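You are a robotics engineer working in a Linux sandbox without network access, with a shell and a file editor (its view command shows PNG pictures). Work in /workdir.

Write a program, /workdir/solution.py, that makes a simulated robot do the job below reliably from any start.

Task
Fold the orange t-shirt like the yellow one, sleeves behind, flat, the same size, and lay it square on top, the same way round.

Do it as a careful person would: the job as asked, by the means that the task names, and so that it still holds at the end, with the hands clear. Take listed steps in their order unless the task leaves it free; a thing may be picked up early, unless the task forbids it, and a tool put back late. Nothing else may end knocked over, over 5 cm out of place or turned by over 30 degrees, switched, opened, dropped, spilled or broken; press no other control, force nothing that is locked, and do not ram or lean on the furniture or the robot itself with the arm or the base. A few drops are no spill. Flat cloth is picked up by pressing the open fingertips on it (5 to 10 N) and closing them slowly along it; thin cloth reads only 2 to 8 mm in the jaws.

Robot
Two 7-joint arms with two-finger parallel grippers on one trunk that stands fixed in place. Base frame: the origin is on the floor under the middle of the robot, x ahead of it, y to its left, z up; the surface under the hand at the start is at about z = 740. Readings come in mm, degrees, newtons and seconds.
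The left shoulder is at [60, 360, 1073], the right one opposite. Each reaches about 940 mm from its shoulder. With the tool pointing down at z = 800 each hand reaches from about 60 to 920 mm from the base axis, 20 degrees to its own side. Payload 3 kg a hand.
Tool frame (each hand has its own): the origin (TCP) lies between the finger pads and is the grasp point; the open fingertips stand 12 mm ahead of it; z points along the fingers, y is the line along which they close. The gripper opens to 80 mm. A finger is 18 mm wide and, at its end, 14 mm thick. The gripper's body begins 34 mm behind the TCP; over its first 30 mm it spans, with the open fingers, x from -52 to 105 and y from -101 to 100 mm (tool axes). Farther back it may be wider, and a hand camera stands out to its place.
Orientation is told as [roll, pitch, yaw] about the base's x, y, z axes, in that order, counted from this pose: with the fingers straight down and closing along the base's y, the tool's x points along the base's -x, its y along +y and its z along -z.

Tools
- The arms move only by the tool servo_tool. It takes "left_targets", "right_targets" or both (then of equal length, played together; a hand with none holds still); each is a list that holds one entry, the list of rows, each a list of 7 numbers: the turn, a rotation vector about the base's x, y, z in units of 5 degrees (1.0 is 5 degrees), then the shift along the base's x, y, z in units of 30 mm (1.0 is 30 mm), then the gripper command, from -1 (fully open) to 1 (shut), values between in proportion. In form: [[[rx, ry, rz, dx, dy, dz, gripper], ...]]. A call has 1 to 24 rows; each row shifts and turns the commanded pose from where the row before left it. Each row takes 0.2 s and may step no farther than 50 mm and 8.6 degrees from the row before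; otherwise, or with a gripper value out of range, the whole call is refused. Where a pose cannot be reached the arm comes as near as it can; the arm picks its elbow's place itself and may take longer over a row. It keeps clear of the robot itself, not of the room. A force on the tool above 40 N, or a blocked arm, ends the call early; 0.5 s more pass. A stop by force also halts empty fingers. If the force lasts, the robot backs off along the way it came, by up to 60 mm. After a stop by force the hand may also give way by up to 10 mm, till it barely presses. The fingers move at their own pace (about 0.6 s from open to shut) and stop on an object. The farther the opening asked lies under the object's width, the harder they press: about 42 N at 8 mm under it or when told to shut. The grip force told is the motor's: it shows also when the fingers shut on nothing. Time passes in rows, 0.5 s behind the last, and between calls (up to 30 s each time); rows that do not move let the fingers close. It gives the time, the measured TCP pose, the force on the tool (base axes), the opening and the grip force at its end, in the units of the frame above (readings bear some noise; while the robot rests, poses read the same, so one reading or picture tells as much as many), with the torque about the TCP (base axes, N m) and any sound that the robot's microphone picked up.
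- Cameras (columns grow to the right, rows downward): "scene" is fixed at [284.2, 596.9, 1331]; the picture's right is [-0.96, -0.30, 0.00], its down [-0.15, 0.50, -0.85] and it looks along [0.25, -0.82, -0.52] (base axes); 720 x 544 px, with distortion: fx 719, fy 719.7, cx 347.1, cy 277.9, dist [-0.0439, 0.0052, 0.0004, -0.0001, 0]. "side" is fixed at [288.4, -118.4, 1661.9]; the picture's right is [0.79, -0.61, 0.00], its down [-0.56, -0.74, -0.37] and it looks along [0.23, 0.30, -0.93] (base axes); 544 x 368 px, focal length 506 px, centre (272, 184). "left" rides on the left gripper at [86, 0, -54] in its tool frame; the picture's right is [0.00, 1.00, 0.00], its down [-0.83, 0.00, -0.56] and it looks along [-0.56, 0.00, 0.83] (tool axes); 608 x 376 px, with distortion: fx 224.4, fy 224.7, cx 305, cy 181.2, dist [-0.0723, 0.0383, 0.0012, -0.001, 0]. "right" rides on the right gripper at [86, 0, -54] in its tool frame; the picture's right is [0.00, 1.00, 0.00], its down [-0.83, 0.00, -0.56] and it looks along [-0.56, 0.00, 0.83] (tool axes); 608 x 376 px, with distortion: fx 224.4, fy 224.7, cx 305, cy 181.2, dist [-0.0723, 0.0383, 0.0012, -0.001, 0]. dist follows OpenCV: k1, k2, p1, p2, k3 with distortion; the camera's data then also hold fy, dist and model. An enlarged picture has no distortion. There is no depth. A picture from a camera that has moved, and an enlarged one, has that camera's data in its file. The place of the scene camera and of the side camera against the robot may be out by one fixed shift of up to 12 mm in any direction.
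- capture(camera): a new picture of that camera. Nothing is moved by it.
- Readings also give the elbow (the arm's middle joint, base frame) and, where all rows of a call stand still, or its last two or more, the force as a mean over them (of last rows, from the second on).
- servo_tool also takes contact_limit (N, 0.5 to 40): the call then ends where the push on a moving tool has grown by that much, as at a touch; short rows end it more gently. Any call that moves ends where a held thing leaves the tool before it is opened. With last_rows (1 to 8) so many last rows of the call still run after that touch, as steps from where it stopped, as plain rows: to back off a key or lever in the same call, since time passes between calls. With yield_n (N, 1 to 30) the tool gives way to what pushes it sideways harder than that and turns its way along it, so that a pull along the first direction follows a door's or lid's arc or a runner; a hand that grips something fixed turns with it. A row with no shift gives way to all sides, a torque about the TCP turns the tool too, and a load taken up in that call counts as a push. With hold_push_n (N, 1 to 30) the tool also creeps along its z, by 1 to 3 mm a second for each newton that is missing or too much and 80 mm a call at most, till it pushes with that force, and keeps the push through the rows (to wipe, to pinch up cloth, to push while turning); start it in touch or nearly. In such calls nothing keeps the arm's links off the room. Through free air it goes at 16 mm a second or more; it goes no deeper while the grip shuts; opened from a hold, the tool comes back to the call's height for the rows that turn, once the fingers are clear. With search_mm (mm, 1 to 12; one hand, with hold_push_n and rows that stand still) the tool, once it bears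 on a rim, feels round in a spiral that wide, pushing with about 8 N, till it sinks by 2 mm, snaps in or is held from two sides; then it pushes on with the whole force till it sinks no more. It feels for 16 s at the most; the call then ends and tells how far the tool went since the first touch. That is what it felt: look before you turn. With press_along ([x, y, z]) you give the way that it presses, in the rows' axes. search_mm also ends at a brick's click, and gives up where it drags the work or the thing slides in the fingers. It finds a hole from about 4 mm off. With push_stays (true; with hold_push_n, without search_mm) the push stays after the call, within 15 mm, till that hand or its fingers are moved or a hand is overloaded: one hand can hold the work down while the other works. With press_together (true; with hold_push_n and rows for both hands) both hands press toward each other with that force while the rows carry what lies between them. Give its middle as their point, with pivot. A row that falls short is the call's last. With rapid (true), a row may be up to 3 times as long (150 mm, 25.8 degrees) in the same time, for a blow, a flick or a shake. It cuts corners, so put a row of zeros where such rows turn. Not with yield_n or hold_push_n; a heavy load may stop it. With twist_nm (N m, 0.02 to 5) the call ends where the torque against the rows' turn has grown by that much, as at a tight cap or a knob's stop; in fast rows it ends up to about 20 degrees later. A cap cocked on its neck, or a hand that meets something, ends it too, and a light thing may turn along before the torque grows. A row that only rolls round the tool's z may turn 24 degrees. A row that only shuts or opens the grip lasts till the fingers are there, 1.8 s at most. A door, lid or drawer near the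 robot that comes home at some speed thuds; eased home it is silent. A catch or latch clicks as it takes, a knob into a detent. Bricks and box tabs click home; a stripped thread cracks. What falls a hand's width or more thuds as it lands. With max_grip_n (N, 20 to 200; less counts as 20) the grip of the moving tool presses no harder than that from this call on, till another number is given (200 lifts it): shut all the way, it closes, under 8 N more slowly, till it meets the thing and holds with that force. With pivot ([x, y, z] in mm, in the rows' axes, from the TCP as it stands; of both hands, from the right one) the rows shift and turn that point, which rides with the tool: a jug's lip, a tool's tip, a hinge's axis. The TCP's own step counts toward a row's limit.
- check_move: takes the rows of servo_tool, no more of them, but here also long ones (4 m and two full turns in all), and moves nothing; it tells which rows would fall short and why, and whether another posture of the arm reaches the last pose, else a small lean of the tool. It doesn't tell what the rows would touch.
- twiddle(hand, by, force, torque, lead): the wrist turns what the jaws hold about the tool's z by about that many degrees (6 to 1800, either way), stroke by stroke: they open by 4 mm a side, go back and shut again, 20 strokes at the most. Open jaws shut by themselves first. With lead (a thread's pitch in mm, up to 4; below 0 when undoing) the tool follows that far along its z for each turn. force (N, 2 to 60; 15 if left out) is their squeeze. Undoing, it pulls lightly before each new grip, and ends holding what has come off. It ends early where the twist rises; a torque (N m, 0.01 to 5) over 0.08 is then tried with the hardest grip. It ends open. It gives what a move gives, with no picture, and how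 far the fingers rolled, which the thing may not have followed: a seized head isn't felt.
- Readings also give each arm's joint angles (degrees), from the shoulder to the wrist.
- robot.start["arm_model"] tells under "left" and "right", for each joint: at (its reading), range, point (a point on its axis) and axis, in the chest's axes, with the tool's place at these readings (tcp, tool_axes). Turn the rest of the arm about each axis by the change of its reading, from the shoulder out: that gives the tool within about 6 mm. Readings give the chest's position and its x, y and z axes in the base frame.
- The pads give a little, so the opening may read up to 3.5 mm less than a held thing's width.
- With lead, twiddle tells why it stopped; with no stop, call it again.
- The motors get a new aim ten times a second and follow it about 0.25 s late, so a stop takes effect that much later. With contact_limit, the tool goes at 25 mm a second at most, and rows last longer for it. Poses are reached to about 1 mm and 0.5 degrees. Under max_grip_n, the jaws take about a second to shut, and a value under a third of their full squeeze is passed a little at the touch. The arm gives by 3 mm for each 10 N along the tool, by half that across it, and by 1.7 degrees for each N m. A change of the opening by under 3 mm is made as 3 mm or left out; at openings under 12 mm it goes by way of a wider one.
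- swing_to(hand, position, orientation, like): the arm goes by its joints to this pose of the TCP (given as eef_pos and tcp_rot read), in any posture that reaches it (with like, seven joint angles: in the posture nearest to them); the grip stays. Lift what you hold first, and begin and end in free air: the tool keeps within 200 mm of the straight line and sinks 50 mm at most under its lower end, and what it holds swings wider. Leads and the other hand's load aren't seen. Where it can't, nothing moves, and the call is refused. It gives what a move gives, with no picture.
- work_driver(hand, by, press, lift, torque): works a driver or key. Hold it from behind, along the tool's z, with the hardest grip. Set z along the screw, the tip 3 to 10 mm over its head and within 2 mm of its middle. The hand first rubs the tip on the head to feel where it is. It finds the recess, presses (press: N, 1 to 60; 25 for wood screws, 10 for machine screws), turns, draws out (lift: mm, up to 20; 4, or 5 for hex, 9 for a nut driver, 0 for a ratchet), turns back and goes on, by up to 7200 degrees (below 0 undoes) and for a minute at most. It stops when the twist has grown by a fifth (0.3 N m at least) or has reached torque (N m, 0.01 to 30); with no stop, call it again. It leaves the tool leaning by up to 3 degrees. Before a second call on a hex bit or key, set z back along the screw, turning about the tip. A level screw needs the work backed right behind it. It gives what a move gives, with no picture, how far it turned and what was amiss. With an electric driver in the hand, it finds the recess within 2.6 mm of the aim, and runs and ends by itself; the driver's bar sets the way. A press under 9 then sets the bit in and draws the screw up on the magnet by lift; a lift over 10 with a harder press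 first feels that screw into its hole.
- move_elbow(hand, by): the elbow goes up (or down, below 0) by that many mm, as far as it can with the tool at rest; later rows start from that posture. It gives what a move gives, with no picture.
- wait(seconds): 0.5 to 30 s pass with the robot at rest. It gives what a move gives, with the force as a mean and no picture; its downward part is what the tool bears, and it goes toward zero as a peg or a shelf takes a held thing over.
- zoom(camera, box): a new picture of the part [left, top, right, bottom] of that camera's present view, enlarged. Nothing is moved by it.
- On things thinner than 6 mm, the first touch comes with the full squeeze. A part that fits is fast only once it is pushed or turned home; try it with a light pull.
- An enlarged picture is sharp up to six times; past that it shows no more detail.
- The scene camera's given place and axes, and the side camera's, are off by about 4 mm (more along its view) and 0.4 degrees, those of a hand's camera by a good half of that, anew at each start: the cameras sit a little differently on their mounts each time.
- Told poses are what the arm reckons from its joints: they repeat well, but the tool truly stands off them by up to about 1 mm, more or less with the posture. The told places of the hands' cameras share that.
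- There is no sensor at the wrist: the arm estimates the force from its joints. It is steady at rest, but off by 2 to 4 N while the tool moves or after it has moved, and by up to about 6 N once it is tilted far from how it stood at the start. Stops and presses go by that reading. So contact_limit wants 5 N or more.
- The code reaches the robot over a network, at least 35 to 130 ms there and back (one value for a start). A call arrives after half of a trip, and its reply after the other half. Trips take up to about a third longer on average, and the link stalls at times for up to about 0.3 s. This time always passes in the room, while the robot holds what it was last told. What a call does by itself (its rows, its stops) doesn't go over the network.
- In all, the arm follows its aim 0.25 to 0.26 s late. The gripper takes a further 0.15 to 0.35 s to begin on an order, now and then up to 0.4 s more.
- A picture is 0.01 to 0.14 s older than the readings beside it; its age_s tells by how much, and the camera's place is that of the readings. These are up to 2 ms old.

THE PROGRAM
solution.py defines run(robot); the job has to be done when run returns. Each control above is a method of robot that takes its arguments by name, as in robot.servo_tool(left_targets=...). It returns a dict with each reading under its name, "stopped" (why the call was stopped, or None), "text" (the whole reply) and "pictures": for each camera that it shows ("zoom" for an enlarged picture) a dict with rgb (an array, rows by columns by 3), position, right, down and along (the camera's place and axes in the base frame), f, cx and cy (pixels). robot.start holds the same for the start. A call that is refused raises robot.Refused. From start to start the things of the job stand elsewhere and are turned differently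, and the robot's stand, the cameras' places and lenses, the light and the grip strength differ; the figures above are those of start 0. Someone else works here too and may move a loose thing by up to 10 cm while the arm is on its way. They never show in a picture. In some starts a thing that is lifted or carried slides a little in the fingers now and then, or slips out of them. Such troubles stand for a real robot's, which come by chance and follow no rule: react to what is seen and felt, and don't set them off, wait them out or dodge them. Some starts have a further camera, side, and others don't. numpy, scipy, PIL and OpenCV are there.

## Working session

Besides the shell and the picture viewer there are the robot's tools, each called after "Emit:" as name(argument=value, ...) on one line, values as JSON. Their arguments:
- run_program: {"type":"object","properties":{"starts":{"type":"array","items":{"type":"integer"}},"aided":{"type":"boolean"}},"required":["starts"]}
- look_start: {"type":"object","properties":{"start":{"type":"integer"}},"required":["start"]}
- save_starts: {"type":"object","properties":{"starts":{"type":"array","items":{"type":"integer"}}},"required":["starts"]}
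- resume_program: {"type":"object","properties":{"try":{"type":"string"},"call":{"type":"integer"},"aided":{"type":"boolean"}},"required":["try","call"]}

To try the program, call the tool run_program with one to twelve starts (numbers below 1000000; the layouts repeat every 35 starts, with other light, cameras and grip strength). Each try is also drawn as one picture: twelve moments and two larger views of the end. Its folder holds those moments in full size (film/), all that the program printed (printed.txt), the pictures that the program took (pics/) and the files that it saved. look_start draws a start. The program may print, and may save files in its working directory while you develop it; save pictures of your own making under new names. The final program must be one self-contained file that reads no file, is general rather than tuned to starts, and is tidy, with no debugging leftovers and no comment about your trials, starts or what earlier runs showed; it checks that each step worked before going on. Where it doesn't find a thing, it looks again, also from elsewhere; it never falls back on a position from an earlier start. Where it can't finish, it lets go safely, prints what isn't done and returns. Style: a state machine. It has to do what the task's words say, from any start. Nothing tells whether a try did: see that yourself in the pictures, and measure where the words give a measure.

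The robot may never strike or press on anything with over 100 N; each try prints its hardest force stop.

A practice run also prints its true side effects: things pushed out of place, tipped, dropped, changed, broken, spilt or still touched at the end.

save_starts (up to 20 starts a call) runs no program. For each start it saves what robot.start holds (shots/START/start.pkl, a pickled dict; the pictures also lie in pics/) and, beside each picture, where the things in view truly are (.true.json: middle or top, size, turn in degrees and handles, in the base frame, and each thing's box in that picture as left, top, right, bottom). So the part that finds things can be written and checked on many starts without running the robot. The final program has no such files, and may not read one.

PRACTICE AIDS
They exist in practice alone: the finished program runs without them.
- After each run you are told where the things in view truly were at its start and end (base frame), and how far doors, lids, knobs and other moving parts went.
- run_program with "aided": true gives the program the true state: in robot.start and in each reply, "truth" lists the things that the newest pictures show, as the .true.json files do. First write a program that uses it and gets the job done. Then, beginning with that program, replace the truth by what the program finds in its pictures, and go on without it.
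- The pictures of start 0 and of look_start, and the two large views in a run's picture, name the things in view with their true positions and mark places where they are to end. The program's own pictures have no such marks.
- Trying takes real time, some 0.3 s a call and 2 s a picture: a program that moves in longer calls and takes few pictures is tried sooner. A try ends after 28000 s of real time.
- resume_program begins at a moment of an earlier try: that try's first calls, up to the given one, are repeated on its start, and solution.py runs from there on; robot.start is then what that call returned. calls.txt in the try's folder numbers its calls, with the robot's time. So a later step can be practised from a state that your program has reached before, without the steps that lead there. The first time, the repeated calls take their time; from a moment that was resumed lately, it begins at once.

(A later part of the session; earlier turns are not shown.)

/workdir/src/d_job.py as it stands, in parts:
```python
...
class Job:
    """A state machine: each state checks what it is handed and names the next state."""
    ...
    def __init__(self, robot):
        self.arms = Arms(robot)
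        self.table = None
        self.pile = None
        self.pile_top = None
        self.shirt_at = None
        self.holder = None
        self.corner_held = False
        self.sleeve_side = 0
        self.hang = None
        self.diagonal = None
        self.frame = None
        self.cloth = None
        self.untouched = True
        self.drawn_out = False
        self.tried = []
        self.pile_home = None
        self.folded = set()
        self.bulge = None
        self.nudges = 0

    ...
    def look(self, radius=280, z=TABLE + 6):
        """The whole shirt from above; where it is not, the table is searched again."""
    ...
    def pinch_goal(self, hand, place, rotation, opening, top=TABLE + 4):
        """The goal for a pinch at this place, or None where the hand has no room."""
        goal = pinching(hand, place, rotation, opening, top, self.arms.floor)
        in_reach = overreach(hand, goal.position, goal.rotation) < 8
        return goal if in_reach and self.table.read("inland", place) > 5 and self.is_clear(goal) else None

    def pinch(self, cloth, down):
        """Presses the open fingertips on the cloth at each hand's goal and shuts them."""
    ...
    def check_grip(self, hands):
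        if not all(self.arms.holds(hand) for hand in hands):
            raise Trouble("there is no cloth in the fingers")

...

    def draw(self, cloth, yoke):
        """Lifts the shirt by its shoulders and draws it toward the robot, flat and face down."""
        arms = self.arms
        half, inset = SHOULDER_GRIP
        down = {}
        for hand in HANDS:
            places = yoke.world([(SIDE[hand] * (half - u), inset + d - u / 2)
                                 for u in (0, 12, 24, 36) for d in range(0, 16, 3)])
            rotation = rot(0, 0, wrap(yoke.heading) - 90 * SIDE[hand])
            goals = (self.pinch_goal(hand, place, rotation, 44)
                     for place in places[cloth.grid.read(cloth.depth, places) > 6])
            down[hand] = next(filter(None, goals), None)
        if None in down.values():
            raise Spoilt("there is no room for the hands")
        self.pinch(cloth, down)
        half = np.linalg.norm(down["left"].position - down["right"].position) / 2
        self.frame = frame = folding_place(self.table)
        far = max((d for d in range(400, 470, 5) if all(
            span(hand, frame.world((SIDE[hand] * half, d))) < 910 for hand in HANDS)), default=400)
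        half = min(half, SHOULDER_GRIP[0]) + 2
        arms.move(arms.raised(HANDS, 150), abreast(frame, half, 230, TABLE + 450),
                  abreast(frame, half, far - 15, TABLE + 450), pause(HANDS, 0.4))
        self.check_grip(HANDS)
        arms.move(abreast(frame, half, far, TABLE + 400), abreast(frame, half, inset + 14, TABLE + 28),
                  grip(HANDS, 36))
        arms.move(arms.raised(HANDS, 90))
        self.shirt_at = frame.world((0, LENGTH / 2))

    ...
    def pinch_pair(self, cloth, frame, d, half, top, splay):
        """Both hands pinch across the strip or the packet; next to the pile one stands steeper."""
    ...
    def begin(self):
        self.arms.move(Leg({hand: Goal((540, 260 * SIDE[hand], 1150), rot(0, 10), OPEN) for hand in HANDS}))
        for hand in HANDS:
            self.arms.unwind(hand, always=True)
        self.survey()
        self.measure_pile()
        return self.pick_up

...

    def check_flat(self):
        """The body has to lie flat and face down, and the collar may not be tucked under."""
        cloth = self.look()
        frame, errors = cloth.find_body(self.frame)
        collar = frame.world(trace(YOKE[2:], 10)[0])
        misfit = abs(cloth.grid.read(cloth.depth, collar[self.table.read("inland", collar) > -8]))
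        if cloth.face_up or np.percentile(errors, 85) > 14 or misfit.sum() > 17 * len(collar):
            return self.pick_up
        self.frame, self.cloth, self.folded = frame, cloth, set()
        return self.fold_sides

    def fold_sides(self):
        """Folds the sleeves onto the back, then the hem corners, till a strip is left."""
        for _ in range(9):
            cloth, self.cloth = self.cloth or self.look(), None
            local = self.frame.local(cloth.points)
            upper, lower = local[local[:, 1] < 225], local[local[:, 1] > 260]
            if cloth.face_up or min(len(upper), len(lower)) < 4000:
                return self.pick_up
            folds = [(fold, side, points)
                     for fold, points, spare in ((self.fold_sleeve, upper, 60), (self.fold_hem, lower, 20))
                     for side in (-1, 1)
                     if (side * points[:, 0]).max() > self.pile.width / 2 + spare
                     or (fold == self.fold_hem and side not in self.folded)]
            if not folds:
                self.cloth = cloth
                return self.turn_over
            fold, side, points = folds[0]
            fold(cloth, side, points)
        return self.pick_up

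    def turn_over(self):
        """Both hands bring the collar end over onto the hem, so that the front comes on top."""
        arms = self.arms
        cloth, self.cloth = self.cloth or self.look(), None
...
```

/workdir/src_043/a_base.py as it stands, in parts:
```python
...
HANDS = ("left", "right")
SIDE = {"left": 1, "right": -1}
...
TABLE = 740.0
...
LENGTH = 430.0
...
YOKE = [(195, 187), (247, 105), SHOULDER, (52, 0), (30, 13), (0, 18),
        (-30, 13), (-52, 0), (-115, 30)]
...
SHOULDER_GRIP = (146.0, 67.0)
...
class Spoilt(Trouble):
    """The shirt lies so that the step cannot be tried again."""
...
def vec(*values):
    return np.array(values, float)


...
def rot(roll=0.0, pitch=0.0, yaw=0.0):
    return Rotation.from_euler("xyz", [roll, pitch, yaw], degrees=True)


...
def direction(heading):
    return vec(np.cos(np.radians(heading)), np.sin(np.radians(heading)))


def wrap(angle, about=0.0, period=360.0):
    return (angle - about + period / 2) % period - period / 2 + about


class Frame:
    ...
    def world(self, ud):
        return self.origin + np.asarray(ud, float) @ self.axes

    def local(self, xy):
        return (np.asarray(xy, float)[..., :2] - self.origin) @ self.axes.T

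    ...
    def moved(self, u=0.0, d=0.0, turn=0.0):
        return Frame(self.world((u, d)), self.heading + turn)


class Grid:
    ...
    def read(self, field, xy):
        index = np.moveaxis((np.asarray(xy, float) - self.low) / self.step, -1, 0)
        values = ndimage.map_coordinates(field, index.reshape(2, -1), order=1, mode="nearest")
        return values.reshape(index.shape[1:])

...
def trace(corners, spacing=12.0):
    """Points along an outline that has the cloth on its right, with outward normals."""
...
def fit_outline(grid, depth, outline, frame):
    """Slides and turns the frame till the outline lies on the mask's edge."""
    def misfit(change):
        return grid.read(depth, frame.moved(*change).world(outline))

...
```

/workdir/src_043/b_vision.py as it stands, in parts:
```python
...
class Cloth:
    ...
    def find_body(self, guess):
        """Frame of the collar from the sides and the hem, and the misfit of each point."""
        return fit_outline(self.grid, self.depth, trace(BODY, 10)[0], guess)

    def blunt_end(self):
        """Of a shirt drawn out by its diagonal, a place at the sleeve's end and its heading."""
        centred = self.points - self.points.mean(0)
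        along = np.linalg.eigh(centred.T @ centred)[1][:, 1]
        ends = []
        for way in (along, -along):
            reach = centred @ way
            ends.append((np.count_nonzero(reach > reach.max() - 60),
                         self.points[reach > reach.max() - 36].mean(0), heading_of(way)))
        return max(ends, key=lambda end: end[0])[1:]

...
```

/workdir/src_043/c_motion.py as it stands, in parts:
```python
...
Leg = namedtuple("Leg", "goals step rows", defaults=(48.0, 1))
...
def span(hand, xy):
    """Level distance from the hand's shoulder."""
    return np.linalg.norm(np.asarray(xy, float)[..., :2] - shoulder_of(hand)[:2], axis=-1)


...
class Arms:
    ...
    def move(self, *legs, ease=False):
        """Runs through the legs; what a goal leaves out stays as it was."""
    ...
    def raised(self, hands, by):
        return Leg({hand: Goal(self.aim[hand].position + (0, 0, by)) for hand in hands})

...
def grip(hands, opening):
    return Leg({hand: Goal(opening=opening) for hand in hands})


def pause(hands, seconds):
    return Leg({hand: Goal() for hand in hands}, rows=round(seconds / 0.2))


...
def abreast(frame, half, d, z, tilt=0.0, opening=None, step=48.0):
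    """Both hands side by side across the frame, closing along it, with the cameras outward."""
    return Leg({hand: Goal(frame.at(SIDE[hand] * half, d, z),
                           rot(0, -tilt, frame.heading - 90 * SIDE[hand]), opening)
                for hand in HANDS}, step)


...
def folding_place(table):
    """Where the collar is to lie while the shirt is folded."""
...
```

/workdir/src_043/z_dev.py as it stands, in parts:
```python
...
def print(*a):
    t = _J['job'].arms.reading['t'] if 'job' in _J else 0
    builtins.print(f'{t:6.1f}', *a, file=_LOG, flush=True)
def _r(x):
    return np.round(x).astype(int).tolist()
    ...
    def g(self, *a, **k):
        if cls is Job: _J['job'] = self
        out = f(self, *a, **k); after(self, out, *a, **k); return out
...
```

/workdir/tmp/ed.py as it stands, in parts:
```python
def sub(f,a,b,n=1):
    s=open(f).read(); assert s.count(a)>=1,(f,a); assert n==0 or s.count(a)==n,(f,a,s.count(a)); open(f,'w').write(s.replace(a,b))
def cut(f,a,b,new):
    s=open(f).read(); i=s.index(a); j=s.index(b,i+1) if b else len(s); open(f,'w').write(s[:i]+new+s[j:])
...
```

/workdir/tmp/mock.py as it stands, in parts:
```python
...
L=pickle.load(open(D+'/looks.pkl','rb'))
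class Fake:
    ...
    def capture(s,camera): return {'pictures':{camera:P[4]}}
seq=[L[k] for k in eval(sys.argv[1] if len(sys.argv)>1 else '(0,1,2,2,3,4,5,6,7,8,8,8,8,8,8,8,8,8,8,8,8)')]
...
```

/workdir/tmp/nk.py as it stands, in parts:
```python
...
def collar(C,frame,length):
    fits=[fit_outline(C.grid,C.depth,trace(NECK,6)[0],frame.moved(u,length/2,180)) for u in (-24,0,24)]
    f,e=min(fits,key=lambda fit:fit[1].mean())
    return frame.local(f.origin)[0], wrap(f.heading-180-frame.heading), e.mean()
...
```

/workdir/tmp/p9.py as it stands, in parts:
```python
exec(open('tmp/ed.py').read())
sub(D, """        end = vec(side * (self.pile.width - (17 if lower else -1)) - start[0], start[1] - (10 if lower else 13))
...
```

View /workdir/tmp/a.png

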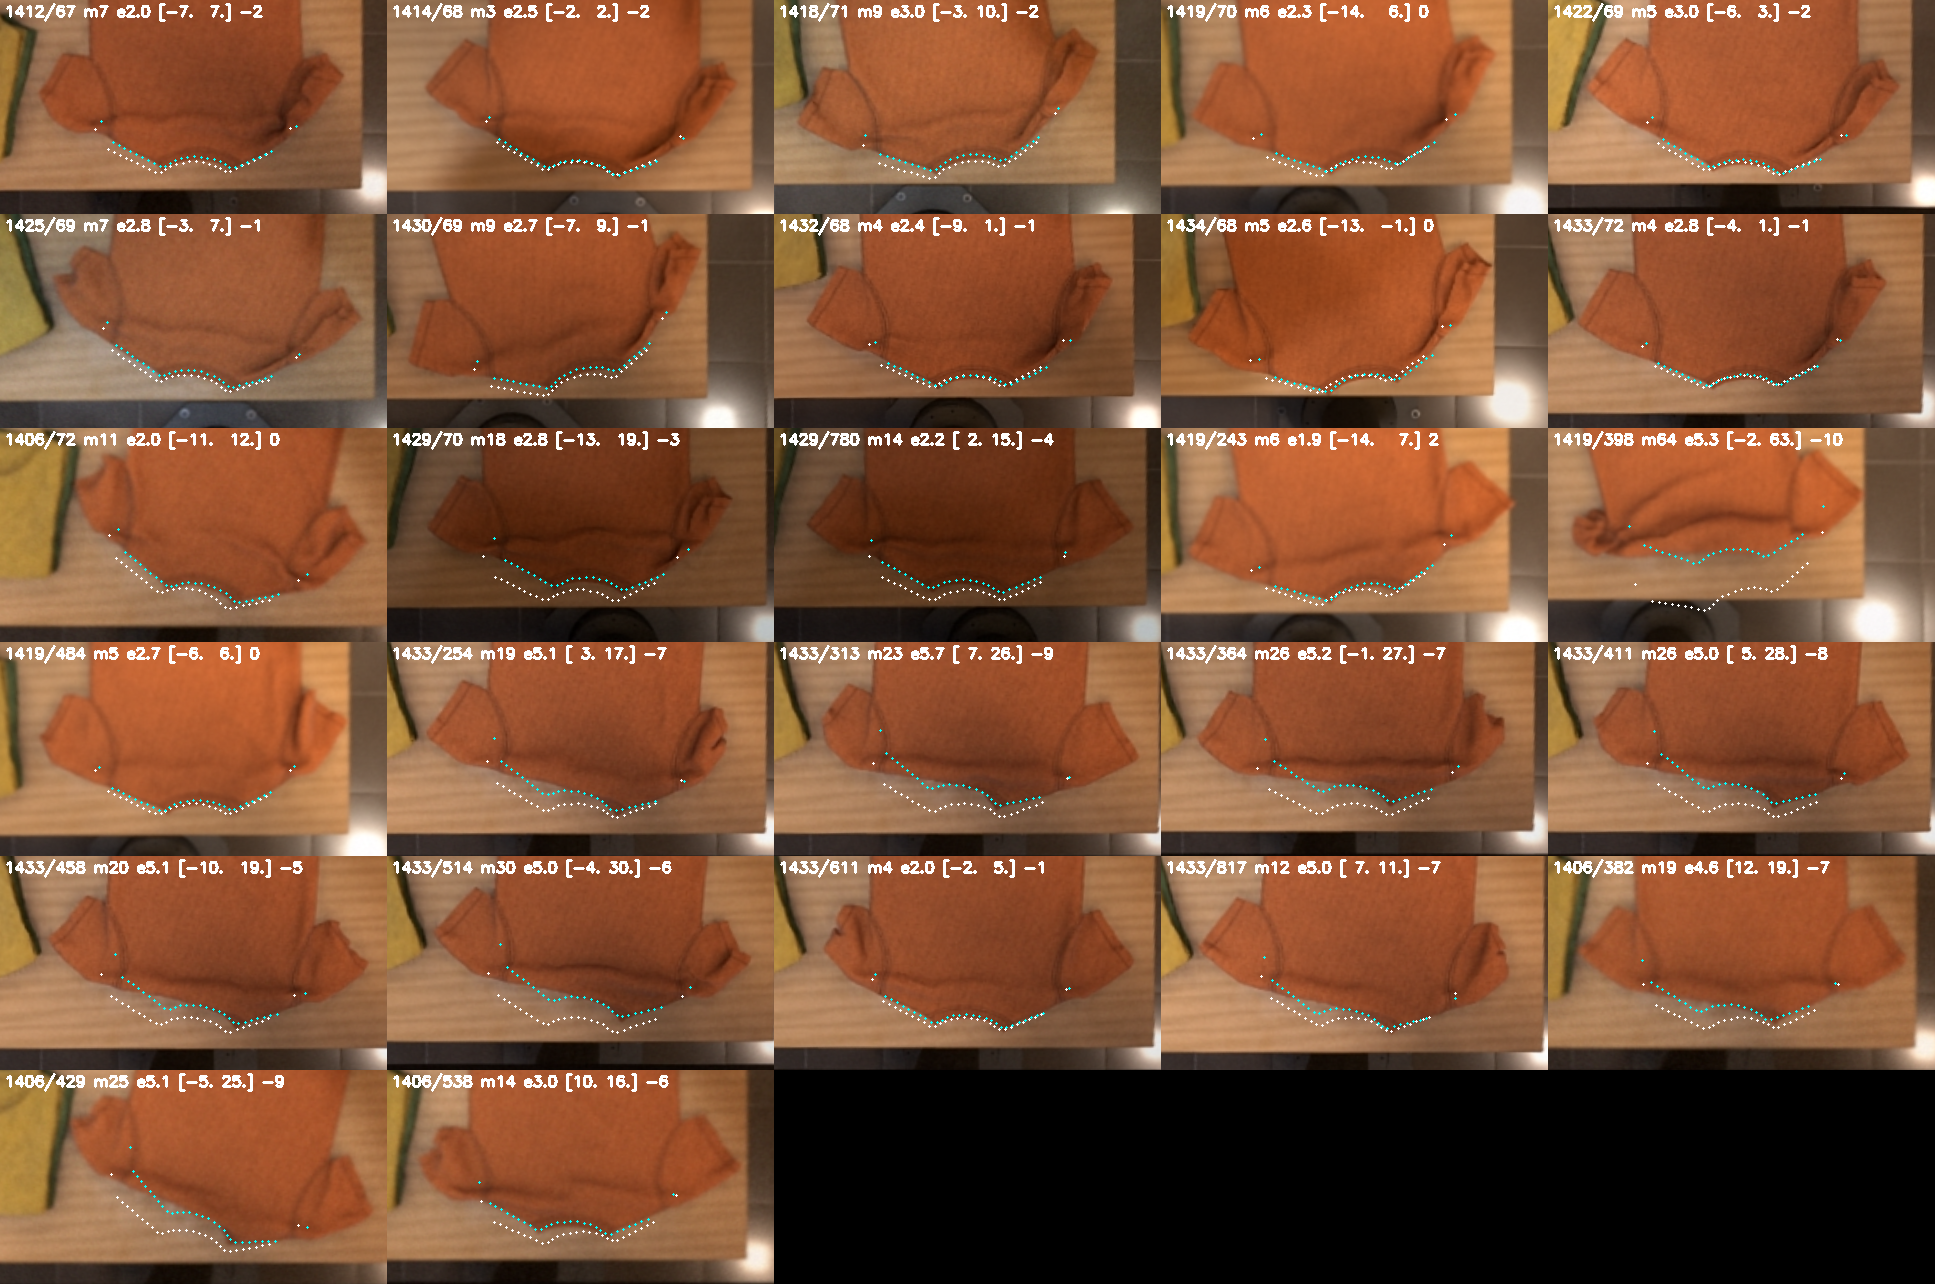

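```bash
cd /workdir && cat mk.sh; cat src/z_dev.py | head -70
```

```text
cd /workdir; cat src/a_base.py src/b_vision.py src/c_motion.py src/d_job.py $@ > solution.py; python -m pyflakes solution.py 2>/dev/null; python -c "exec(compile(open('solution.py').read().replace(\"open('log.txt', 'w')\",'None'),'s','exec'))"


# ======== development tail
import pickle, os, time, traceback, builtins
_LOG = open('log.txt', 'w'); _LOOKS = []; _J = {}; _T0 = time.time()
def print(*a):
    t = _J['job'].arms.reading['t'] if 'job' in _J else 0
    builtins.print(f'{t:6.1f}', *a, file=_LOG, flush=True)
def _r(x):
    return np.round(x).astype(int).tolist()
_truth = {}; _CAP = 310; _S = int(re.sub(r'\D', '', os.getcwd().split('start')[-1]) or 0)
def _wrap(cls, name, after):
    f = getattr(cls, name)
    def g(self, *a, **k):
        if cls is Job: _J['job'] = self
        out = f(self, *a, **k); after(self, out, *a, **k); return out
    g.__name__ = name; setattr(cls, name, g)
class _Spy:
    def __init__(s, r): s._r = r; s.n = 0
    def __getattr__(s, k):
        v = getattr(s._r, k)
        if k in ('start', 'Refused') or not callable(v): return v
        def f(**kw):
            o = v(**kw); s.n += 1
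            if 'contact_limit' in kw: print('  feel', str(o['stopped'])[55:85], o['left_eef_pos'], o['left_ft_force']); return o
            if o.get('t', 0) > _CAP: raise TimeoutError('cap')
            for t in o.get('truth') or []: _truth[t['name'].split()[-2]] = t
            if o['stopped'] or 'short by' in o['text']:
                print('!!', s.n, [l[:150] for l in o['text'].split('\n') if not re.match(r'(t:|left_|right_|chest|left j|right j|stops so)', l)], *[(_r(o[h+'_eef_pos']), _r(o[h+'_joint angles'])) for h in HANDS])
            for p in (o.get('pictures') or {}).values(): _J['pic'] = p
            return o
        return f
def _looked(self, cloth, *a, **k):
    st = [f.name for f in traceback.extract_stack() if f.name not in ('g', '_looked', 'look')][-1]
    T = _truth.get('orange', {})
    print('  look', st, 'call', self.arms.robot.n, 'area', int(cloth.area), 'up' if cloth.face_up else '', '' if cloth.whole else 'CUT', 'top', T.get('top_z'))
    _LOOKS.append((st, _J['pic'], T, _r(cloth.middle()), (self.pile.frame.origin, self.pile.frame.heading, self.pile.width, self.pile.length) if self.pile else None)); pickle.dump(_LOOKS, open('looks.pkl', 'wb'))
_wrap(Job, 'look', _looked)
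_wrap(Job, 'run', lambda *a: None)
_wrap(Job, 'measure_pile', lambda s, o: print('  pile', _r(s.pile.frame.origin), round(s.pile.frame.heading, 1), _r([s.pile.width, s.pile.length, s.pile_top]), _truth.get('yellow', {}).get('centre'), _truth.get('yellow', {}).get('yaw')))
_wrap(Job, 'pinch', lambda s, o, c, t, *a, **k: print('  pinch call', s.arms.robot.n, *[f"{h[0]}{_r(s.arms.position(h))} F{s.arms.reading[h+'_ft_force'][2]} w{s.arms.reading[h+'_width']} q{_r(s.arms.reading[h+'_joint angles'])}" for h in t]))
_wrap(Cloth, 'find', lambda s, o, sh: print('  yoke' if sh is YOKE else '  flank', _r(o[0].origin), round(o[0].heading), o[1], round(o[2], 1)))
_wrap(Cloth, 'find_body', lambda s, o, g: print('  body', _r(o[0].origin), round(o[0].heading, 1), np.percentile(o[1], [50, 85, 100]).round(1), 'collar', np.mean(abs(s.grid.read(s.depth, o[0].world(trace(YOKE[2:], 10)[0])))).round(1), 'plan', _r(g.origin), g.heading))
_wrap(Packet, '__init__', lambda s, o, *a: print('  packet', _r([s.width, s.length]), round(s.filled, 2), round(s.frame.heading, 1)))
_wrap(Job, 'check_grip', lambda s, o, hs: len(hs) == 2 and print('  held', traceback.extract_stack()[-3].name, *[(_r(s.arms.position(h)), s.arms.reading[h+'_ft_force']) for h in hs], _truth.get('orange', {}).get('own_corners')))
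_back = Job.push_pile_back
def push_pile_back(self):
    nxt = _back(self)
    if nxt is None and _FORCE:
        print('DONE; forced redo'); self.pile_home = None; return self.take_off
    return nxt
Job.push_pile_back = push_pile_back; _FORCE = False
def _side(self, tag):
    arms = self.arms; c = self.pile.frame.origin; b = heading_of(c - shoulder_of('right')[:2])
    arms.move(Leg({'left': parked('left'), 'right': Goal(vec(*(c - 240 * direction(b)), TABLE + 260), rot(0, -45, b), OPEN)}))
    arms.move(Leg({'right': Goal(vec(*(c - 240 * direction(b)), TABLE + 150))}))
    p = arms.robot.capture(camera='right')['pictures']['right']; cv2.imwrite(f'side_{tag}.png', p['rgb'][..., ::-1])
    print('  side', tag, 'top', _truth['orange'].get('top_z'))
    arms.move(arms.raised(['right'], 110))
_chk = Job.check_pile
def check_pile(self):
    nxt = _chk(self); print('  bulge', _r(list(self.bulge)), '->', nxt.__name__)
    if _PAT and nxt != self.square_up:
        _side(self, 'b')
        if self.pile_is_away(): return self.push_pile_back
        raise TimeoutError('cap')
    return nxt
Job.check_pile = check_pile; _PAT = True
_tip = lowest_tip
def lowest_tip(views, top, plumb):
```

```bash
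cd /workdir && cat > tmp/p10.py <<'EOF'
exec(open('tmp/ed.py').read())
sub(B, '''    def blunt_end(self):''', '''    def find_collar(self, body, outline):
        """Frame in which the collar's outline lies, at the body's end or short of it; its misfit."""
        fits = [fit_outline(self.grid, self.depth, outline, body.moved(d=d)) for d in range(0, 101, 25)]
        return min(((frame, errors.mean()) for frame, errors in fits), key=lambda fit: fit[1])

    def blunt_end(self):''')
cut(D, '''    def draw(self, cloth, yoke):''', '''        self.frame = frame = folding_place(self.table)''', '''    def pinch_shoulders(self, cloth, yoke, deepest=15):
        """Both hands pinch where the sleeves begin; gives half their distance."""
        half, inset = SHOULDER_GRIP
        down = {}
        for hand in HANDS:
            places = yoke.world([(SIDE[hand] * (half - u), inset + d - u / 2)
                                 for u in (0, 12, 24, 36) for d in range(0, deepest + 1, 3)])
            rotation = rot(0, 0, wrap(yoke.heading) - 90 * SIDE[hand])
            goals = (self.pinch_goal(hand, place, rotation, 44)
                     for place in places[cloth.grid.read(cloth.depth, places) > 6])
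            down[hand] = next(filter(None, goals), None)
        if None in down.values():
            raise Spoilt("there is no room for the hands")
        self.pinch(cloth, down)
        return np.linalg.norm(down["left"].position - down["right"].position) / 2

    def draw(self, cloth, yoke):
        """Lifts the shirt by its shoulders and draws it toward the robot, flat and face down."""
        arms, inset = self.arms, SHOULDER_GRIP[1]
        half = self.pinch_shoulders(cloth, yoke)
''')
cut(D, '''    def check_flat(self):''', '''    def fold_sides(self):''', '''    def check_flat(self):
        """The body has to lie flat and face down, with the collar out and no ruck below it."""
        cloth = self.look()
        frame, errors = cloth.find_body(self.frame)
        if cloth.face_up or np.percentile(errors, 85) > 14:
            return self.pick_up
        self.frame, self.cloth, self.folded = frame, cloth, set()
        outline = trace(YOKE[2:], 10)[0]
        self.collar, misfit = cloth.find_collar(frame, outline)
        if misfit > 3.8:
            return self.free_collar
        return self.pull_collar if frame.local(self.collar.origin)[1] > 12 else self.fold_sides

    def free_collar(self):
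        """Sets the shoulders down farther off, so that a collar that is tucked under trails out."""
        cloth, self.cloth = self.cloth or self.look(), None
        frame, inset = self.frame, SHOULDER_GRIP[1]
        half = self.pinch_shoulders(cloth, frame.moved(d=8), 45) - 4
        self.arms.move(*(abreast(frame, half, inset + d, TABLE + z, step=20)
                         for d, z in ((30, 90), (55, 60), (95, 28))), grip(HANDS, 36))
        self.arms.move(self.arms.raised(HANDS, 90))
        return self.check_flat

    def pull_collar(self):
        """Draws the collar along the table till the ruck below it is gone."""
        cloth, self.cloth = self.cloth or self.look(), None
        half, inset, splay = 92, 42, 14
        self.pinch_pair(cloth, self.collar, inset, half, TABLE + 4, splay)
        self.arms.move(self.arms.raised(HANDS, 14), abreast(self.frame, half, inset - 8, TABLE + 26, splay, step=20),
                       grip(HANDS, 36))
        self.arms.move(self.arms.raised(HANDS, 90))
        return self.check_flat

''')
sub(D, '''        self.cloth = None
        self.untouched''', '''        self.collar = None
        self.cloth = None
        self.untouched''')
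EOF
cat tmp/ed.py; python tmp/p10.py && grep -n "def draw\b" -A22 src/d_job.py | head -40; sed -n 70,120p src/z_dev.py
```

```text
def sub(f,a,b,n=1):
    s=open(f).read(); assert s.count(a)>=1,(f,a); assert n==0 or s.count(a)==n,(f,a,s.count(a)); open(f,'w').write(s.replace(a,b))
def cut(f,a,b,new):
    s=open(f).read(); i=s.index(a); j=s.index(b,i+1) if b else len(s); open(f,'w').write(s[:i]+new+s[j:])
A,B,C,D,Z='src/a_base.py','src/b_vision.py','src/c_motion.py','src/d_job.py','src/z_dev.py'
222:    def draw(self, cloth, yoke):
223-        """Lifts the shirt by its shoulders and draws it toward the robot, flat and face down."""
224-        arms, inset = self.arms, SHOULDER_GRIP[1]
225-        half = self.pinch_shoulders(cloth, yoke)
226-        self.frame = frame = folding_place(self.table)
227-        far = max((d for d in range(400, 470, 5) if all(
228-            span(hand, frame.world((SIDE[hand] * half, d))) < 910 for hand in HANDS)), default=400)
229-        half = min(half, SHOULDER_GRIP[0]) + 2
230-        arms.move(arms.raised(HANDS, 150), abreast(frame, half, 230, TABLE + 450),
231-                  abreast(frame, half, far - 15, TABLE + 450), pause(HANDS, 0.4))
232-        self.check_grip(HANDS)
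233-        arms.move(abreast(frame, half, far, TABLE + 400), abreast(frame, half, inset + 14, TABLE + 28),
234-                  grip(HANDS, 36))
235-        arms.move(arms.raised(HANDS, 90))
236-        self.shirt_at = frame.world((0, LENGTH / 2))
237-
238-    def fold_over(self, cloth, side, start, end, opening, height, slant=0.0, back=None):
239-        """One hand carries a point of the edge over in an arc and smooths it down."""
240-        frame = self.frame
241-        hand = HAND_AT[side]
242-        far = {h: max(span(h, frame.world(start)), span(h, frame.world(end))) for h in HANDS}
243-        if far[hand] > max(790, far[OTHER[hand]]):
244-            hand = OTHER[hand]
def lowest_tip(views, top, plumb):
    t = _tip(views, top, plumb); o = _truth.get('orange', {}).get('own_corners')
    print('  tip', _r(t), 'len', round(top[2] - t[2]), o and min(o, key=lambda p: p[2]), o and [int(p[2]) for p in o]); return t
_run = run
def run(robot):
    try: _run(_Spy(robot))
    except Exception: print(traceback.format_exc())
    print('end real', int(time.time() - _T0))
```

```bash
cd /workdir && cat > tmp/x_tuck.py <<'EOF'

_CAP = 275
_V = 'ABCET'; _st = {'k': _S, 'last': 'draw0', 'n': 0}
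def _ab(frame, half, d, z, lead=0, step=48.0):
    leg = abreast(frame, half, d, z, step=step)
    turn = Rotation.from_rotvec(vec(*direction(frame.heading + 90), 0) * lead, degrees=True)
    return Leg({h: g._replace(rotation=turn * g.rotation) for h, g in leg.goals.items()}, step)
def draw(self, cloth, yoke):
    v = _V[_st['k'] % 5]; _st['k'] += 1
    if _st['n'] == 0 and v == 'T': v = 'B'
    _st['last'] = 'draw' + v + ('0' if _st['n'] == 0 else ''); _st['n'] += 1
    arms, inset = self.arms, SHOULDER_GRIP[1]
    half = self.pinch_shoulders(cloth, yoke)
    self.frame = frame = folding_place(self.table)
    far = max((d for d in range(400, 470, 5) if all(
        span(hand, frame.world((SIDE[hand] * half, d))) < 910 for hand in HANDS)), default=400)
    half = min(half, SHOULDER_GRIP[0]) + 2
    air = half - 13 * (v == 'B'); lead = 20 * (v == 'E')
    arms.move(arms.raised(HANDS, 150), _ab(frame, air, 230, TABLE + 450, lead),
              _ab(frame, air, far - 15, TABLE + 450), pause(HANDS, 0.4))
    self.check_grip(HANDS)
    e = inset + 14
    arms.move(_ab(frame, air, far, TABLE + 400), _ab(frame, air, 280, TABLE + 225, lead), _ab(frame, air, e + 74, TABLE + 100, lead))
    p = arms.robot.capture(camera='left')['pictures']['left']; cv2.imwrite(f"mid_{_st['n']}_{v}.png", p['rgb'][..., ::-1])
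    if v in 'ABE': legs = [_ab(frame, air, e, TABLE + 28, lead)]
    if v == 'T': legs = [_ab(frame, air, e + 74, TABLE + 60), _ab(frame, air, e, TABLE + 28)]
    if v == 'C': legs = [_ab(frame, air, e - 15, TABLE + 85), _ab(frame, air, e + 5, TABLE + 60, step=25), _ab(frame, air, e + 40, TABLE + 26, step=25), _ab(frame, air, e - 5, TABLE + 40, step=20), _ab(frame, air, e - 5, TABLE + 28)]
    arms.move(*legs, grip(HANDS, 36))
    arms.move(arms.raised(HANDS, 90))
    self.shirt_at = frame.world((0, LENGTH / 2))
Job.draw = draw
def redraw(self):
    cloth, self.cloth = self.cloth, None
    self.draw(cloth, self.collar)
    return self.check_flat
Job.redraw = redraw; Job.ATTEMPTS = 30
_cf = Job.check_flat
def check_flat(self):
    nxt = _cf(self)
    if nxt == self.pick_up:
        print('RES', _st['last'], 'BAD'); return nxt
    c, m = self.cloth.find_collar(self.frame, trace(YOKE[2:], 10)[0])
    print('RES', _st['last'], 'e %.1f' % m, _r(self.frame.local(c.origin)), round(c.heading - self.frame.heading), nxt.__name__)
    if nxt == self.fold_sides or (nxt == self.pull_collar and _st['last'] == 'pull_collar'):
        nxt = self.free_collar if _st['n'] == 3 and _S % 2 and not _st.get('forced') else self.redraw
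        if nxt == self.free_collar: _st['forced'] = True
    _st['last'] = nxt.__name__
    return nxt
Job.check_flat = check_flat
_run2 = run
def run(robot):
    _run2(robot)
    raise SystemError('experiment only')
EOF
sh mk.sh src/z_dev.py tmp/x_tuck.py; python - <<'EOF'
import numpy as np
from scipy.spatial.transform import Rotation as R
print(R.from_rotvec(np.array([0,1,0])*20,degrees=True).apply([0,0,-1]))
EOF
cat tmp/mock.py
```

```text
[-0.34202014  0.         -0.93969262]
import sys,os,pickle,glob; sys.path.insert(0,'/workdir/tmp')
from geo import loadpic
exec(''.join(open(f'/workdir/src/{n}.py').read() for n in ('a_base','b_vision','c_motion','d_job')))
D='/workdir/runs/025_start504'
P=[loadpic(f) for f in sorted(glob.glob(D+'/pics/*.png')) if not f.split('/')[-1].startswith('000')]
L=pickle.load(open(D+'/looks.pkl','rb'))
class Fake:
    class Refused(Exception): pass
    def __init__(s):
        s.p={'left':vec(573,216,1075),'right':vec(596,-248,1000)}; s.R={h:rot() for h in HANDS}; s.w={h:80 for h in HANDS}; s.t=0; s.start=s.rd()
    def rd(s):
        o={'t':s.t,'stopped':None,'text':''}
        for h in HANDS: o.update({h+'_eef_pos':s.p[h].tolist(),h+'_tcp_rot':s.R[h].as_euler('xyz',degrees=True).tolist(),h+'_width':max(s.w[h],4),h+'_ft_force':[0,0,9 if s.p[h][2]<830 else 0],h+'_joint angles':[0,10,0,100,0,60,0]})
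        return o
    def servo_tool(s,**k):
        for h in HANDS:
            for r in k.get(h+'_targets',[[]])[0]:
                assert np.linalg.norm(r[3:6])*30<=50 and np.linalg.norm(r[:3])*5<=8.6 and -1<=r[6]<=1,r
                s.p[h]=s.p[h]+vec(*r[3:6])*30; s.R[h]=Rotation.from_rotvec(vec(*r[:3])*5,degrees=True)*s.R[h]; s.w[h]=40*(1-r[6])
                if stretch(h,s.p[h],s.R[h])>712: print('   far',h,s.p[h].round(),round(stretch(h,s.p[h],s.R[h])))
        s.t+=.5+.2*max(len(v[0]) for n,v in k.items() if 'targets' in n)
        if 'contact_limit' in k: s.p['left'][2]=792; return {**s.rd(),'stopped':'touch'}
        return s.rd()
    def swing_to(s,**k): return s.rd()
    def wait(s,**k): return s.rd()
    def capture(s,camera): return {'pictures':{camera:P[4]}}
seq=[L[k] for k in eval(sys.argv[1] if len(sys.argv)>1 else '(0,1,2,2,3,4,5,6,7,8,8,8,8,8,8,8,8,8,8,8,8)')]
TB=Table([View(p) for p in P[:4]])
def survey(s): s.table=TB; s.shirt_at=vec(560,-75)
def look(s,radius=280,z=746):
    s.view_from_above(s.shirt_at,radius,z); l=seq.pop(0)
    if l[0]=='check_pile': s.pile.frame=Frame(*l[4][:2])
    return Cloth(View(l[1]),l[3],z)
Job.survey,Job.look=survey,look
Cloth.still_at=lambda *a:True
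lowest_tip=lambda v,top,_p:top+(30,10,-460)
DOUBLE=True; r=Fake(); run(r); print(r.t)
```

```bash
cd /workdir && cat > tmp/mock2.py <<'EOF'
import sys
src=open('/workdir/tmp/mock.py').read().replace("DOUBLE=True; r=Fake(); run(r); print(r.t)","")
sys.argv=['x','(0,1)+(2,)*40']
exec(src)
_S=1; _r=lambda x: np.round(x).astype(int).tolist()
os.chdir('/tmp')
exec(open('/workdir/tmp/x_tuck.py').read())
Job.pull_collar.__name__
r=Fake(); j=Job(r); j.begin(); seq[:]=[L[2]]*40; j.frame=folding_place(j.table)
st=j.check_flat
for i in range(16):
    t=r.t; n=st(); print(st.__name__,round(r.t-t,1)); st=n
    if i==14: st=j.pull_collar
EOF
python tmp/mock2.py 2>&1 | tail -40
```

```text
RES draw0 e 2.5 [-5, 0] -2 fold_sides
check_flat 2.7
redraw 15.6
RES drawB0 e 2.5 [-5, 0] -2 fold_sides
check_flat 2.9
redraw 17.0
RES drawC e 2.5 [-5, 0] -2 fold_sides
check_flat 2.9
redraw 15.8
RES drawE e 2.5 [-5, 0] -2 fold_sides
check_flat 2.9
free_collar 9.8
RES free_collar e 2.5 [-5, 0] -2 fold_sides
check_flat 2.9
redraw 15.6
RES drawT e 2.5 [-5, 0] -2 fold_sides
check_flat 2.9
redraw 15.6
RES drawA e 2.5 [-5, 0] -2 fold_sides
check_flat 2.9
redraw 15.6
RES drawB e 2.5 [-5, 0] -2 fold_sides
check_flat 2.9
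pull_collar 8.2
```

Emit:
run_program(starts=[733,706,729,719,712,705,714,722,730,716,723,701], aided=true)

```text
start 733: the program crashed; ended at 276 s after 156 calls; force stops 1, the hardest at 40 N; side effects: child tee is still touched; picture: runs/044_start733/film.png
truly, at the start (base frame, mm): orange t-shirt middle [370.0, -81.0, 768.0], its own corners (two of the hem, then the upper outer ends) [[382.0, -40.0, 742.0], [355.0, -105.0, 741.0], [440.0, -74.0, 751.0], [415.0, -17.0, 741.0]], the middle of its top edge [416.0, -35.0, 754.0], 19% lying open; folded yellow t-shirt middle [429.0, 294.0, 771.0], turned -69.0 degrees; folded green t-shirt middle [442.0, 292.0, 750.0], turned -71.0 degrees
truly, at the end (base frame, mm): orange t-shirt middle [558.0, 6.0, 1158.0], its own corners (two of the hem, then the upper outer ends) [[642.0, 21.0, 1110.0], [546.0, 26.0, 938.0], [547.0, 34.0, 961.0], [552.0, 46.0, 1367.0]], the middle of its top edge [555.0, 27.0, 1162.0], 12% lying open; folded yellow t-shirt middle [429.0, 294.0, 771.0], turned -69.0 degrees; folded green t-shirt middle [442.0, 292.0, 750.0], turned -71.0 degrees; washing basket middle [895.0, -155.0, 780.0], turned -90.0 degrees
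Traceback (most recent call last):
  File "solution.py", line 1604, in run
    raise SystemError('experiment only')
SystemError: experiment only

start 706: the program crashed; ended at 275 s after 159 calls; force stops 5, the hardest at 40 N; side effects: child tee is still touched; picture: runs/044_start706/film.png
truly, at the start (base frame, mm): orange t-shirt middle [427.0, -176.0, 768.0], its own corners (two of the hem, then the upper outer ends) [[444.0, -136.0, 742.0], [409.0, -197.0, 741.0], [497.0, -178.0, 751.0], [480.0, -118.0, 741.0]], the middle of its top edge [478.0, -136.0, 754.0], 20% lying open; folded yellow t-shirt middle [413.0, 202.0, 771.0], turned -95.0 degrees; folded green t-shirt middle [422.0, 188.0, 750.0], turned -98.0 degrees
truly, at the end (base frame, mm): orange t-shirt middle [556.0, -47.0, 1189.0], its own corners (two of the hem, then the upper outer ends) [[563.0, -68.0, 916.0], [584.0, 9.0, 1080.0], [563.0, -4.0, 1363.0], [538.0, -92.0, 1066.0]], the middle of its top edge [535.0, -67.0, 1332.0], 8% lying open; folded yellow t-shirt middle [413.0, 202.0, 771.0], turned -95.0 degrees; folded green t-shirt middle [422.0, 188.0, 750.0], turned -98.0 degrees; washing basket middle [895.0, -205.0, 780.0], turned -90.0 degrees
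Traceback (most recent call last):
  File "solution.py", line 1604, in run
    raise SystemError('experiment only')
SystemError: experiment only

start 729: the program crashed; ended at 276 s after 163 calls; force stops 0; side effects: none; picture: runs/044_start729/film.png
truly, at the start (base frame, mm): orange t-shirt middle [555.0, 33.0, 768.0], its own corners (two of the hem, then the upper outer ends) [[548.0, 76.0, 742.0], [550.0, 6.0, 741.0], [615.0, 69.0, 751.0], [569.0, 111.0, 741.0]], the middle of its top edge [577.0, 95.0, 754.0], 19% lying open; folded yellow t-shirt middle [525.0, 438.0, 771.0], turned -99.0 degrees; folded green t-shirt middle [534.0, 423.0, 750.0], turned -101.0 degrees
truly, at the end (base frame, mm): orange t-shirt middle [533.0, 79.0, 748.0], its own corners (two of the hem, then the upper outer ends) [[715.0, 252.0, 742.0], [719.0, -67.0, 751.0], [467.0, -87.0, 752.0], [444.0, 294.0, 758.0]], the middle of its top edge [422.0, 62.0, 742.0], 66% lying open; folded yellow t-shirt middle [525.0, 438.0, 771.0], turned -99.0 degrees; folded green t-shirt middle [533.0, 423.0, 750.0], turned -101.0 degrees
Traceback (most recent call last):
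  File "solution.py", line 1604, in run
    raise SystemError('experiment only')
SystemError: experiment only

start 719: the program crashed; ended at 276 s after 149 calls; force stops 1, the hardest at 40 N; side effects: child tee is still touched; picture: runs/044_start719/film.png
truly, at the start (base frame, mm): orange t-shirt middle [537.0, -61.0, 768.0], its own corners (two of the hem, then the upper outer ends) [[523.0, -20.0, 742.0], [537.0, -89.0, 741.0], [590.0, -16.0, 751.0], [538.0, 18.0, 741.0]], the middle of its top edge [549.0, 4.0, 754.0], 20% lying open; folded yellow t-shirt middle [483.0, 243.0, 771.0], turned -82.0 degrees; folded green t-shirt middle [497.0, 242.0, 750.0], turned -85.0 degrees
truly, at the end (base frame, mm): orange t-shirt middle [553.0, -25.0, 1161.0], its own corners (two of the hem, then the upper outer ends) [[605.0, 44.0, 1117.0], [511.0, -67.0, 945.0], [569.0, -35.0, 961.0], [548.0, 46.0, 1376.0]], the middle of its top edge [528.0, 15.0, 1167.0], 12% lying open; washing basket middle [995.0, -155.0, 780.0], turned -90.0 degrees
Traceback (most recent call last):
  File "solution.py", line 1604, in run
    raise SystemError('experiment only')
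SystemError: experiment only

start 712: the program crashed; ended at 279 s after 161 calls; force stops 1, the hardest at 40 N; side effects: none; picture: runs/044_start712/film.png
truly, at the start (base frame, mm): orange t-shirt middle [504.0, -36.0, 768.0], its own corners (two of the hem, then the upper outer ends) [[507.0, 7.0, 742.0], [493.0, -61.0, 741.0], [570.0, -16.0, 751.0], [536.0, 36.0, 741.0]], the middle of its top edge [540.0, 19.0, 754.0], 19% lying open; folded yellow t-shirt middle [436.0, 252.0, 771.0], turned -98.0 degrees; folded green t-shirt middle [445.0, 237.0, 750.0], turned -100.0 degrees
truly, at the end (base frame, mm): orange t-shirt middle [631.0, -129.0, 747.0], its own corners (two of the hem, then the upper outer ends) [[550.0, -200.0, 742.0], [744.0, -368.0, 712.0], [443.0, -239.0, 747.0], [726.0, 79.0, 759.0]], the middle of its top edge [534.0, 4.0, 742.0], 60% lying open; folded yellow t-shirt middle [436.0, 252.0, 771.0], turned -98.0 degrees; folded green t-shirt middle [445.0, 237.0, 750.0], turned -100.0 degrees; washing basket middle [945.0, -155.0, 780.0], turned -90.0 degrees
Traceback (most recent call last):
  File "solution.py", line 1604, in run
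    raise SystemError('experiment only')
SystemError: experiment only

start 705: the program crashed; ended at 278 s after 164 calls; force stops 1, the hardest at 40 N; side effects: child tee is still touched; picture: runs/044_start705/film.png
truly, at the start (base frame, mm): orange t-shirt middle [394.0, 129.0, 768.0], its own corners (two of the hem, then the upper outer ends) [[395.0, 172.0, 742.0], [385.0, 103.0, 741.0], [460.0, 153.0, 751.0], [422.0, 203.0, 741.0]], the middle of its top edge [427.0, 186.0, 754.0], 19% lying open; folded yellow t-shirt middle [467.0, 397.0, 771.0], turned -90.0 degrees; folded green t-shirt middle [478.0, 389.0, 750.0], turned -92.0 degrees; washing basket middle [895.0, 45.0, 780.0], turned -90.0 degrees
truly, at the end (base frame, mm): orange t-shirt middle [554.0, 8.0, 1135.0], its own corners (two of the hem, then the upper outer ends) [[628.0, 14.0, 1071.0], [530.0, 3.0, 917.0], [607.0, 33.0, 933.0], [549.0, 39.0, 1386.0]], the middle of its top edge [515.0, 37.0, 1159.0], 11% lying open; washing basket middle [895.0, 45.0, 780.0], turned -90.0 degrees; folded yellow t-shirt middle [467.0, 397.0, 771.0], turned -90.0 degrees; folded green t-shirt middle [478.0, 389.0, 750.0], turned -92.0 degrees
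Traceback (most recent call last):
  File "solution.py", line 1604, in run
    raise SystemError('experiment only')
SystemError: experiment only

start 714: the program crashed; ended at 280 s after 156 calls; force stops 0; side effects: child tee is still touched; picture: runs/044_start714/film.png
truly, at the start (base frame, mm): orange t-shirt middle [516.0, 67.0, 768.0], its own corners (two of the hem, then the upper outer ends) [[536.0, 106.0, 742.0], [497.0, 47.0, 741.0], [586.0, 61.0, 751.0], [573.0, 122.0, 741.0]], the middle of its top edge [570.0, 105.0, 754.0], 19% lying open; folded yellow t-shirt middle [560.0, 478.0, 771.0], turned -81.0 degrees; folded green t-shirt middle [573.0, 478.0, 750.0], turned -83.0 degrees
truly, at the end (base frame, mm): orange t-shirt middle [547.0, 23.0, 1100.0], its own corners (two of the hem, then the upper outer ends) [[578.0, -29.0, 864.0], [533.0, -26.0, 1023.0], [546.0, 6.0, 1382.0], [504.0, 34.0, 902.0]], the middle of its top edge [507.0, -49.0, 1147.0], 10% lying open; folded yellow t-shirt middle [560.0, 478.0, 771.0], turned -81.0 degrees; folded green t-shirt middle [573.0, 478.0, 750.0], turned -83.0 degrees
Traceback (most recent call last):
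  File "solution.py", line 1604, in run
    raise SystemError('experiment only')
SystemError: experiment only

start 722: the program crashed; ended at 276 s after 148 calls; force stops 1, the hardest at 40 N; side effects: child tee is still touched; picture: runs/044_start722/film.png
truly, at the start (base frame, mm): orange t-shirt middle [463.0, -43.0, 768.0], its own corners (two of the hem, then the upper outer ends) [[459.0, 0.0, 742.0], [456.0, -70.0, 741.0], [525.0, -13.0, 751.0], [483.0, 33.0, 741.0]], the middle of its top edge [490.0, 16.0, 754.0], 19% lying open; folded yellow t-shirt middle [429.0, 325.0, 771.0], turned -104.0 degrees; folded green t-shirt middle [436.0, 314.0, 750.0], turned -107.0 degrees
truly, at the end (base frame, mm): orange t-shirt middle [553.0, 16.0, 1198.0], its own corners (two of the hem, then the upper outer ends) [[544.0, 20.0, 1052.0], [491.0, 41.0, 1003.0], [566.0, -14.0, 1120.0], [615.0, -23.0, 1282.0]], the middle of its top edge [520.0, -33.0, 1305.0], 12% lying open; washing basket middle [895.0, -55.0, 780.0], turned -90.0 degrees
Traceback (most recent call last):
  File "solution.py", line 1604, in run
    raise SystemError('experiment only')
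SystemError: experiment only

start 730: the program crashed; ended at 278 s after 149 calls; force stops 0; side effects: child tee is still touched; picture: runs/044_start730/film.png
truly, at the start (base frame, mm): orange t-shirt middle [589.0, -85.0, 768.0], its own corners (two of the hem, then the upper outer ends) [[603.0, -44.0, 742.0], [572.0, -107.0, 741.0], [658.0, -83.0, 751.0], [638.0, -23.0, 741.0]], the middle of its top edge [637.0, -41.0, 754.0], 19% lying open; folded yellow t-shirt middle [543.0, 230.0, 771.0], turned -72.0 degrees; folded green t-shirt middle [556.0, 230.0, 750.0], turned -75.0 degrees
truly, at the end (base frame, mm): orange t-shirt middle [393.0, -115.0, 1033.0], its own corners (two of the hem, then the upper outer ends) [[422.0, -128.0, 888.0], [388.0, -329.0, 1056.0], [392.0, -311.0, 1059.0], [372.0, 162.0, 1062.0]], the middle of its top edge [373.0, -88.0, 969.0], 23% lying open; folded yellow t-shirt middle [543.0, 230.0, 771.0], turned -72.0 degrees; folded green t-shirt middle [556.0, 230.0, 750.0], turned -75.0 degrees
Traceback (most recent call last):
  File "solution.py", line 1604, in run
    raise SystemError('experiment only')
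SystemError: experiment only

start 716: the program crashed; ended at 275 s after 153 calls; force stops 3, the hardest at 40 N; side effects: child tee is still touched; picture: runs/044_start716/film.png
truly, at the start (base frame, mm): orange t-shirt middle [464.0, -148.0, 768.0], its own corners (two of the hem, then the upper outer ends) [[474.0, -106.0, 742.0], [449.0, -171.0, 741.0], [533.0, -138.0, 751.0], [507.0, -81.0, 741.0]], the middle of its top edge [508.0, -99.0, 754.0], 19% lying open; folded yellow t-shirt middle [462.0, 142.0, 771.0], turned -68.0 degrees; folded green t-shirt middle [475.0, 140.0, 750.0], turned -71.0 degrees
truly, at the end (base frame, mm): orange t-shirt middle [547.0, -75.0, 1108.0], its own corners (two of the hem, then the upper outer ends) [[548.0, -4.0, 1093.0], [559.0, -56.0, 1386.0], [612.0, -65.0, 1062.0], [462.0, -8.0, 897.0]], the middle of its top edge [602.0, -173.0, 973.0], 15% lying open; folded yellow t-shirt middle [462.0, 142.0, 771.0], turned -68.0 degrees; folded green t-shirt middle [475.0, 140.0, 750.0], turned -71.0 degrees
Traceback (most recent call last):
  File "solution.py", line 1604, in run
    raise SystemError('experiment only')
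SystemError: experiment only

start 723: the program crashed; ended at 275 s after 161 calls; force stops 0; side effects: child tee on the floor; picture: runs/044_start723/film.png
truly, at the start (base frame, mm): orange t-shirt middle [611.0, 26.0, 768.0], its own corners (two of the hem, then the upper outer ends) [[649.0, 45.0, 742.0], [583.0, 22.0, 741.0], [662.0, -21.0, 751.0], [689.0, 35.0, 741.0]], the middle of its top edge [676.0, 23.0, 754.0], 20% lying open; folded yellow t-shirt middle [819.0, 236.0, 771.0], turned -126.0 degrees; folded green t-shirt middle [829.0, 226.0, 750.0], turned -128.0 degrees
truly, at the end (base frame, mm): orange t-shirt middle [508.0, 206.0, 14.0], its own corners (two of the hem, then the upper outer ends) [[603.0, 416.0, 12.0], [399.0, 248.0, 1.0], [364.0, 36.0, 5.0], [680.0, 292.0, 1.0]], the middle of its top edge [496.0, 135.0, 1.0], 43% lying open; washing basket middle [877.0, -389.0, 780.0], turned -135.0 degrees
Traceback (most recent call last):
  File "solution.py", line 1604, in run
    raise SystemError('experiment only')
SystemError: experiment only

start 701: the program crashed; ended at 276 s after 162 calls; force stops 3, the hardest at 40 N; side effects: child tee is still touched; picture: runs/044_start701/film.png
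truly, at the start (base frame, mm): orange t-shirt middle [597.0, -95.0, 768.0], its own corners (two of the hem, then the upper outer ends) [[586.0, -53.0, 742.0], [596.0, -123.0, 741.0], [653.0, -54.0, 751.0], [604.0, -16.0, 741.0]], the middle of its top edge [613.0, -31.0, 754.0], 20% lying open; folded yellow t-shirt middle [506.0, 313.0, 771.0], turned -89.0 degrees; folded green t-shirt middle [517.0, 306.0, 750.0], turned -91.0 degrees
truly, at the end (base frame, mm): orange t-shirt middle [550.0, -10.0, 1148.0], its own corners (two of the hem, then the upper outer ends) [[500.0, -43.0, 936.0], [617.0, -44.0, 1105.0], [581.0, -11.0, 1394.0], [520.0, 27.0, 932.0]], the middle of its top edge [585.0, -21.0, 1148.0], 10% lying open; folded yellow t-shirt middle [506.0, 313.0, 771.0], turned -89.0 degrees; folded green t-shirt middle [517.0, 306.0, 750.0], turned -91.0 degrees
Traceback (most recent call last):
  File "solution.py", line 1604, in run
    raise SystemError('experiment only')
SystemError: experiment only
```

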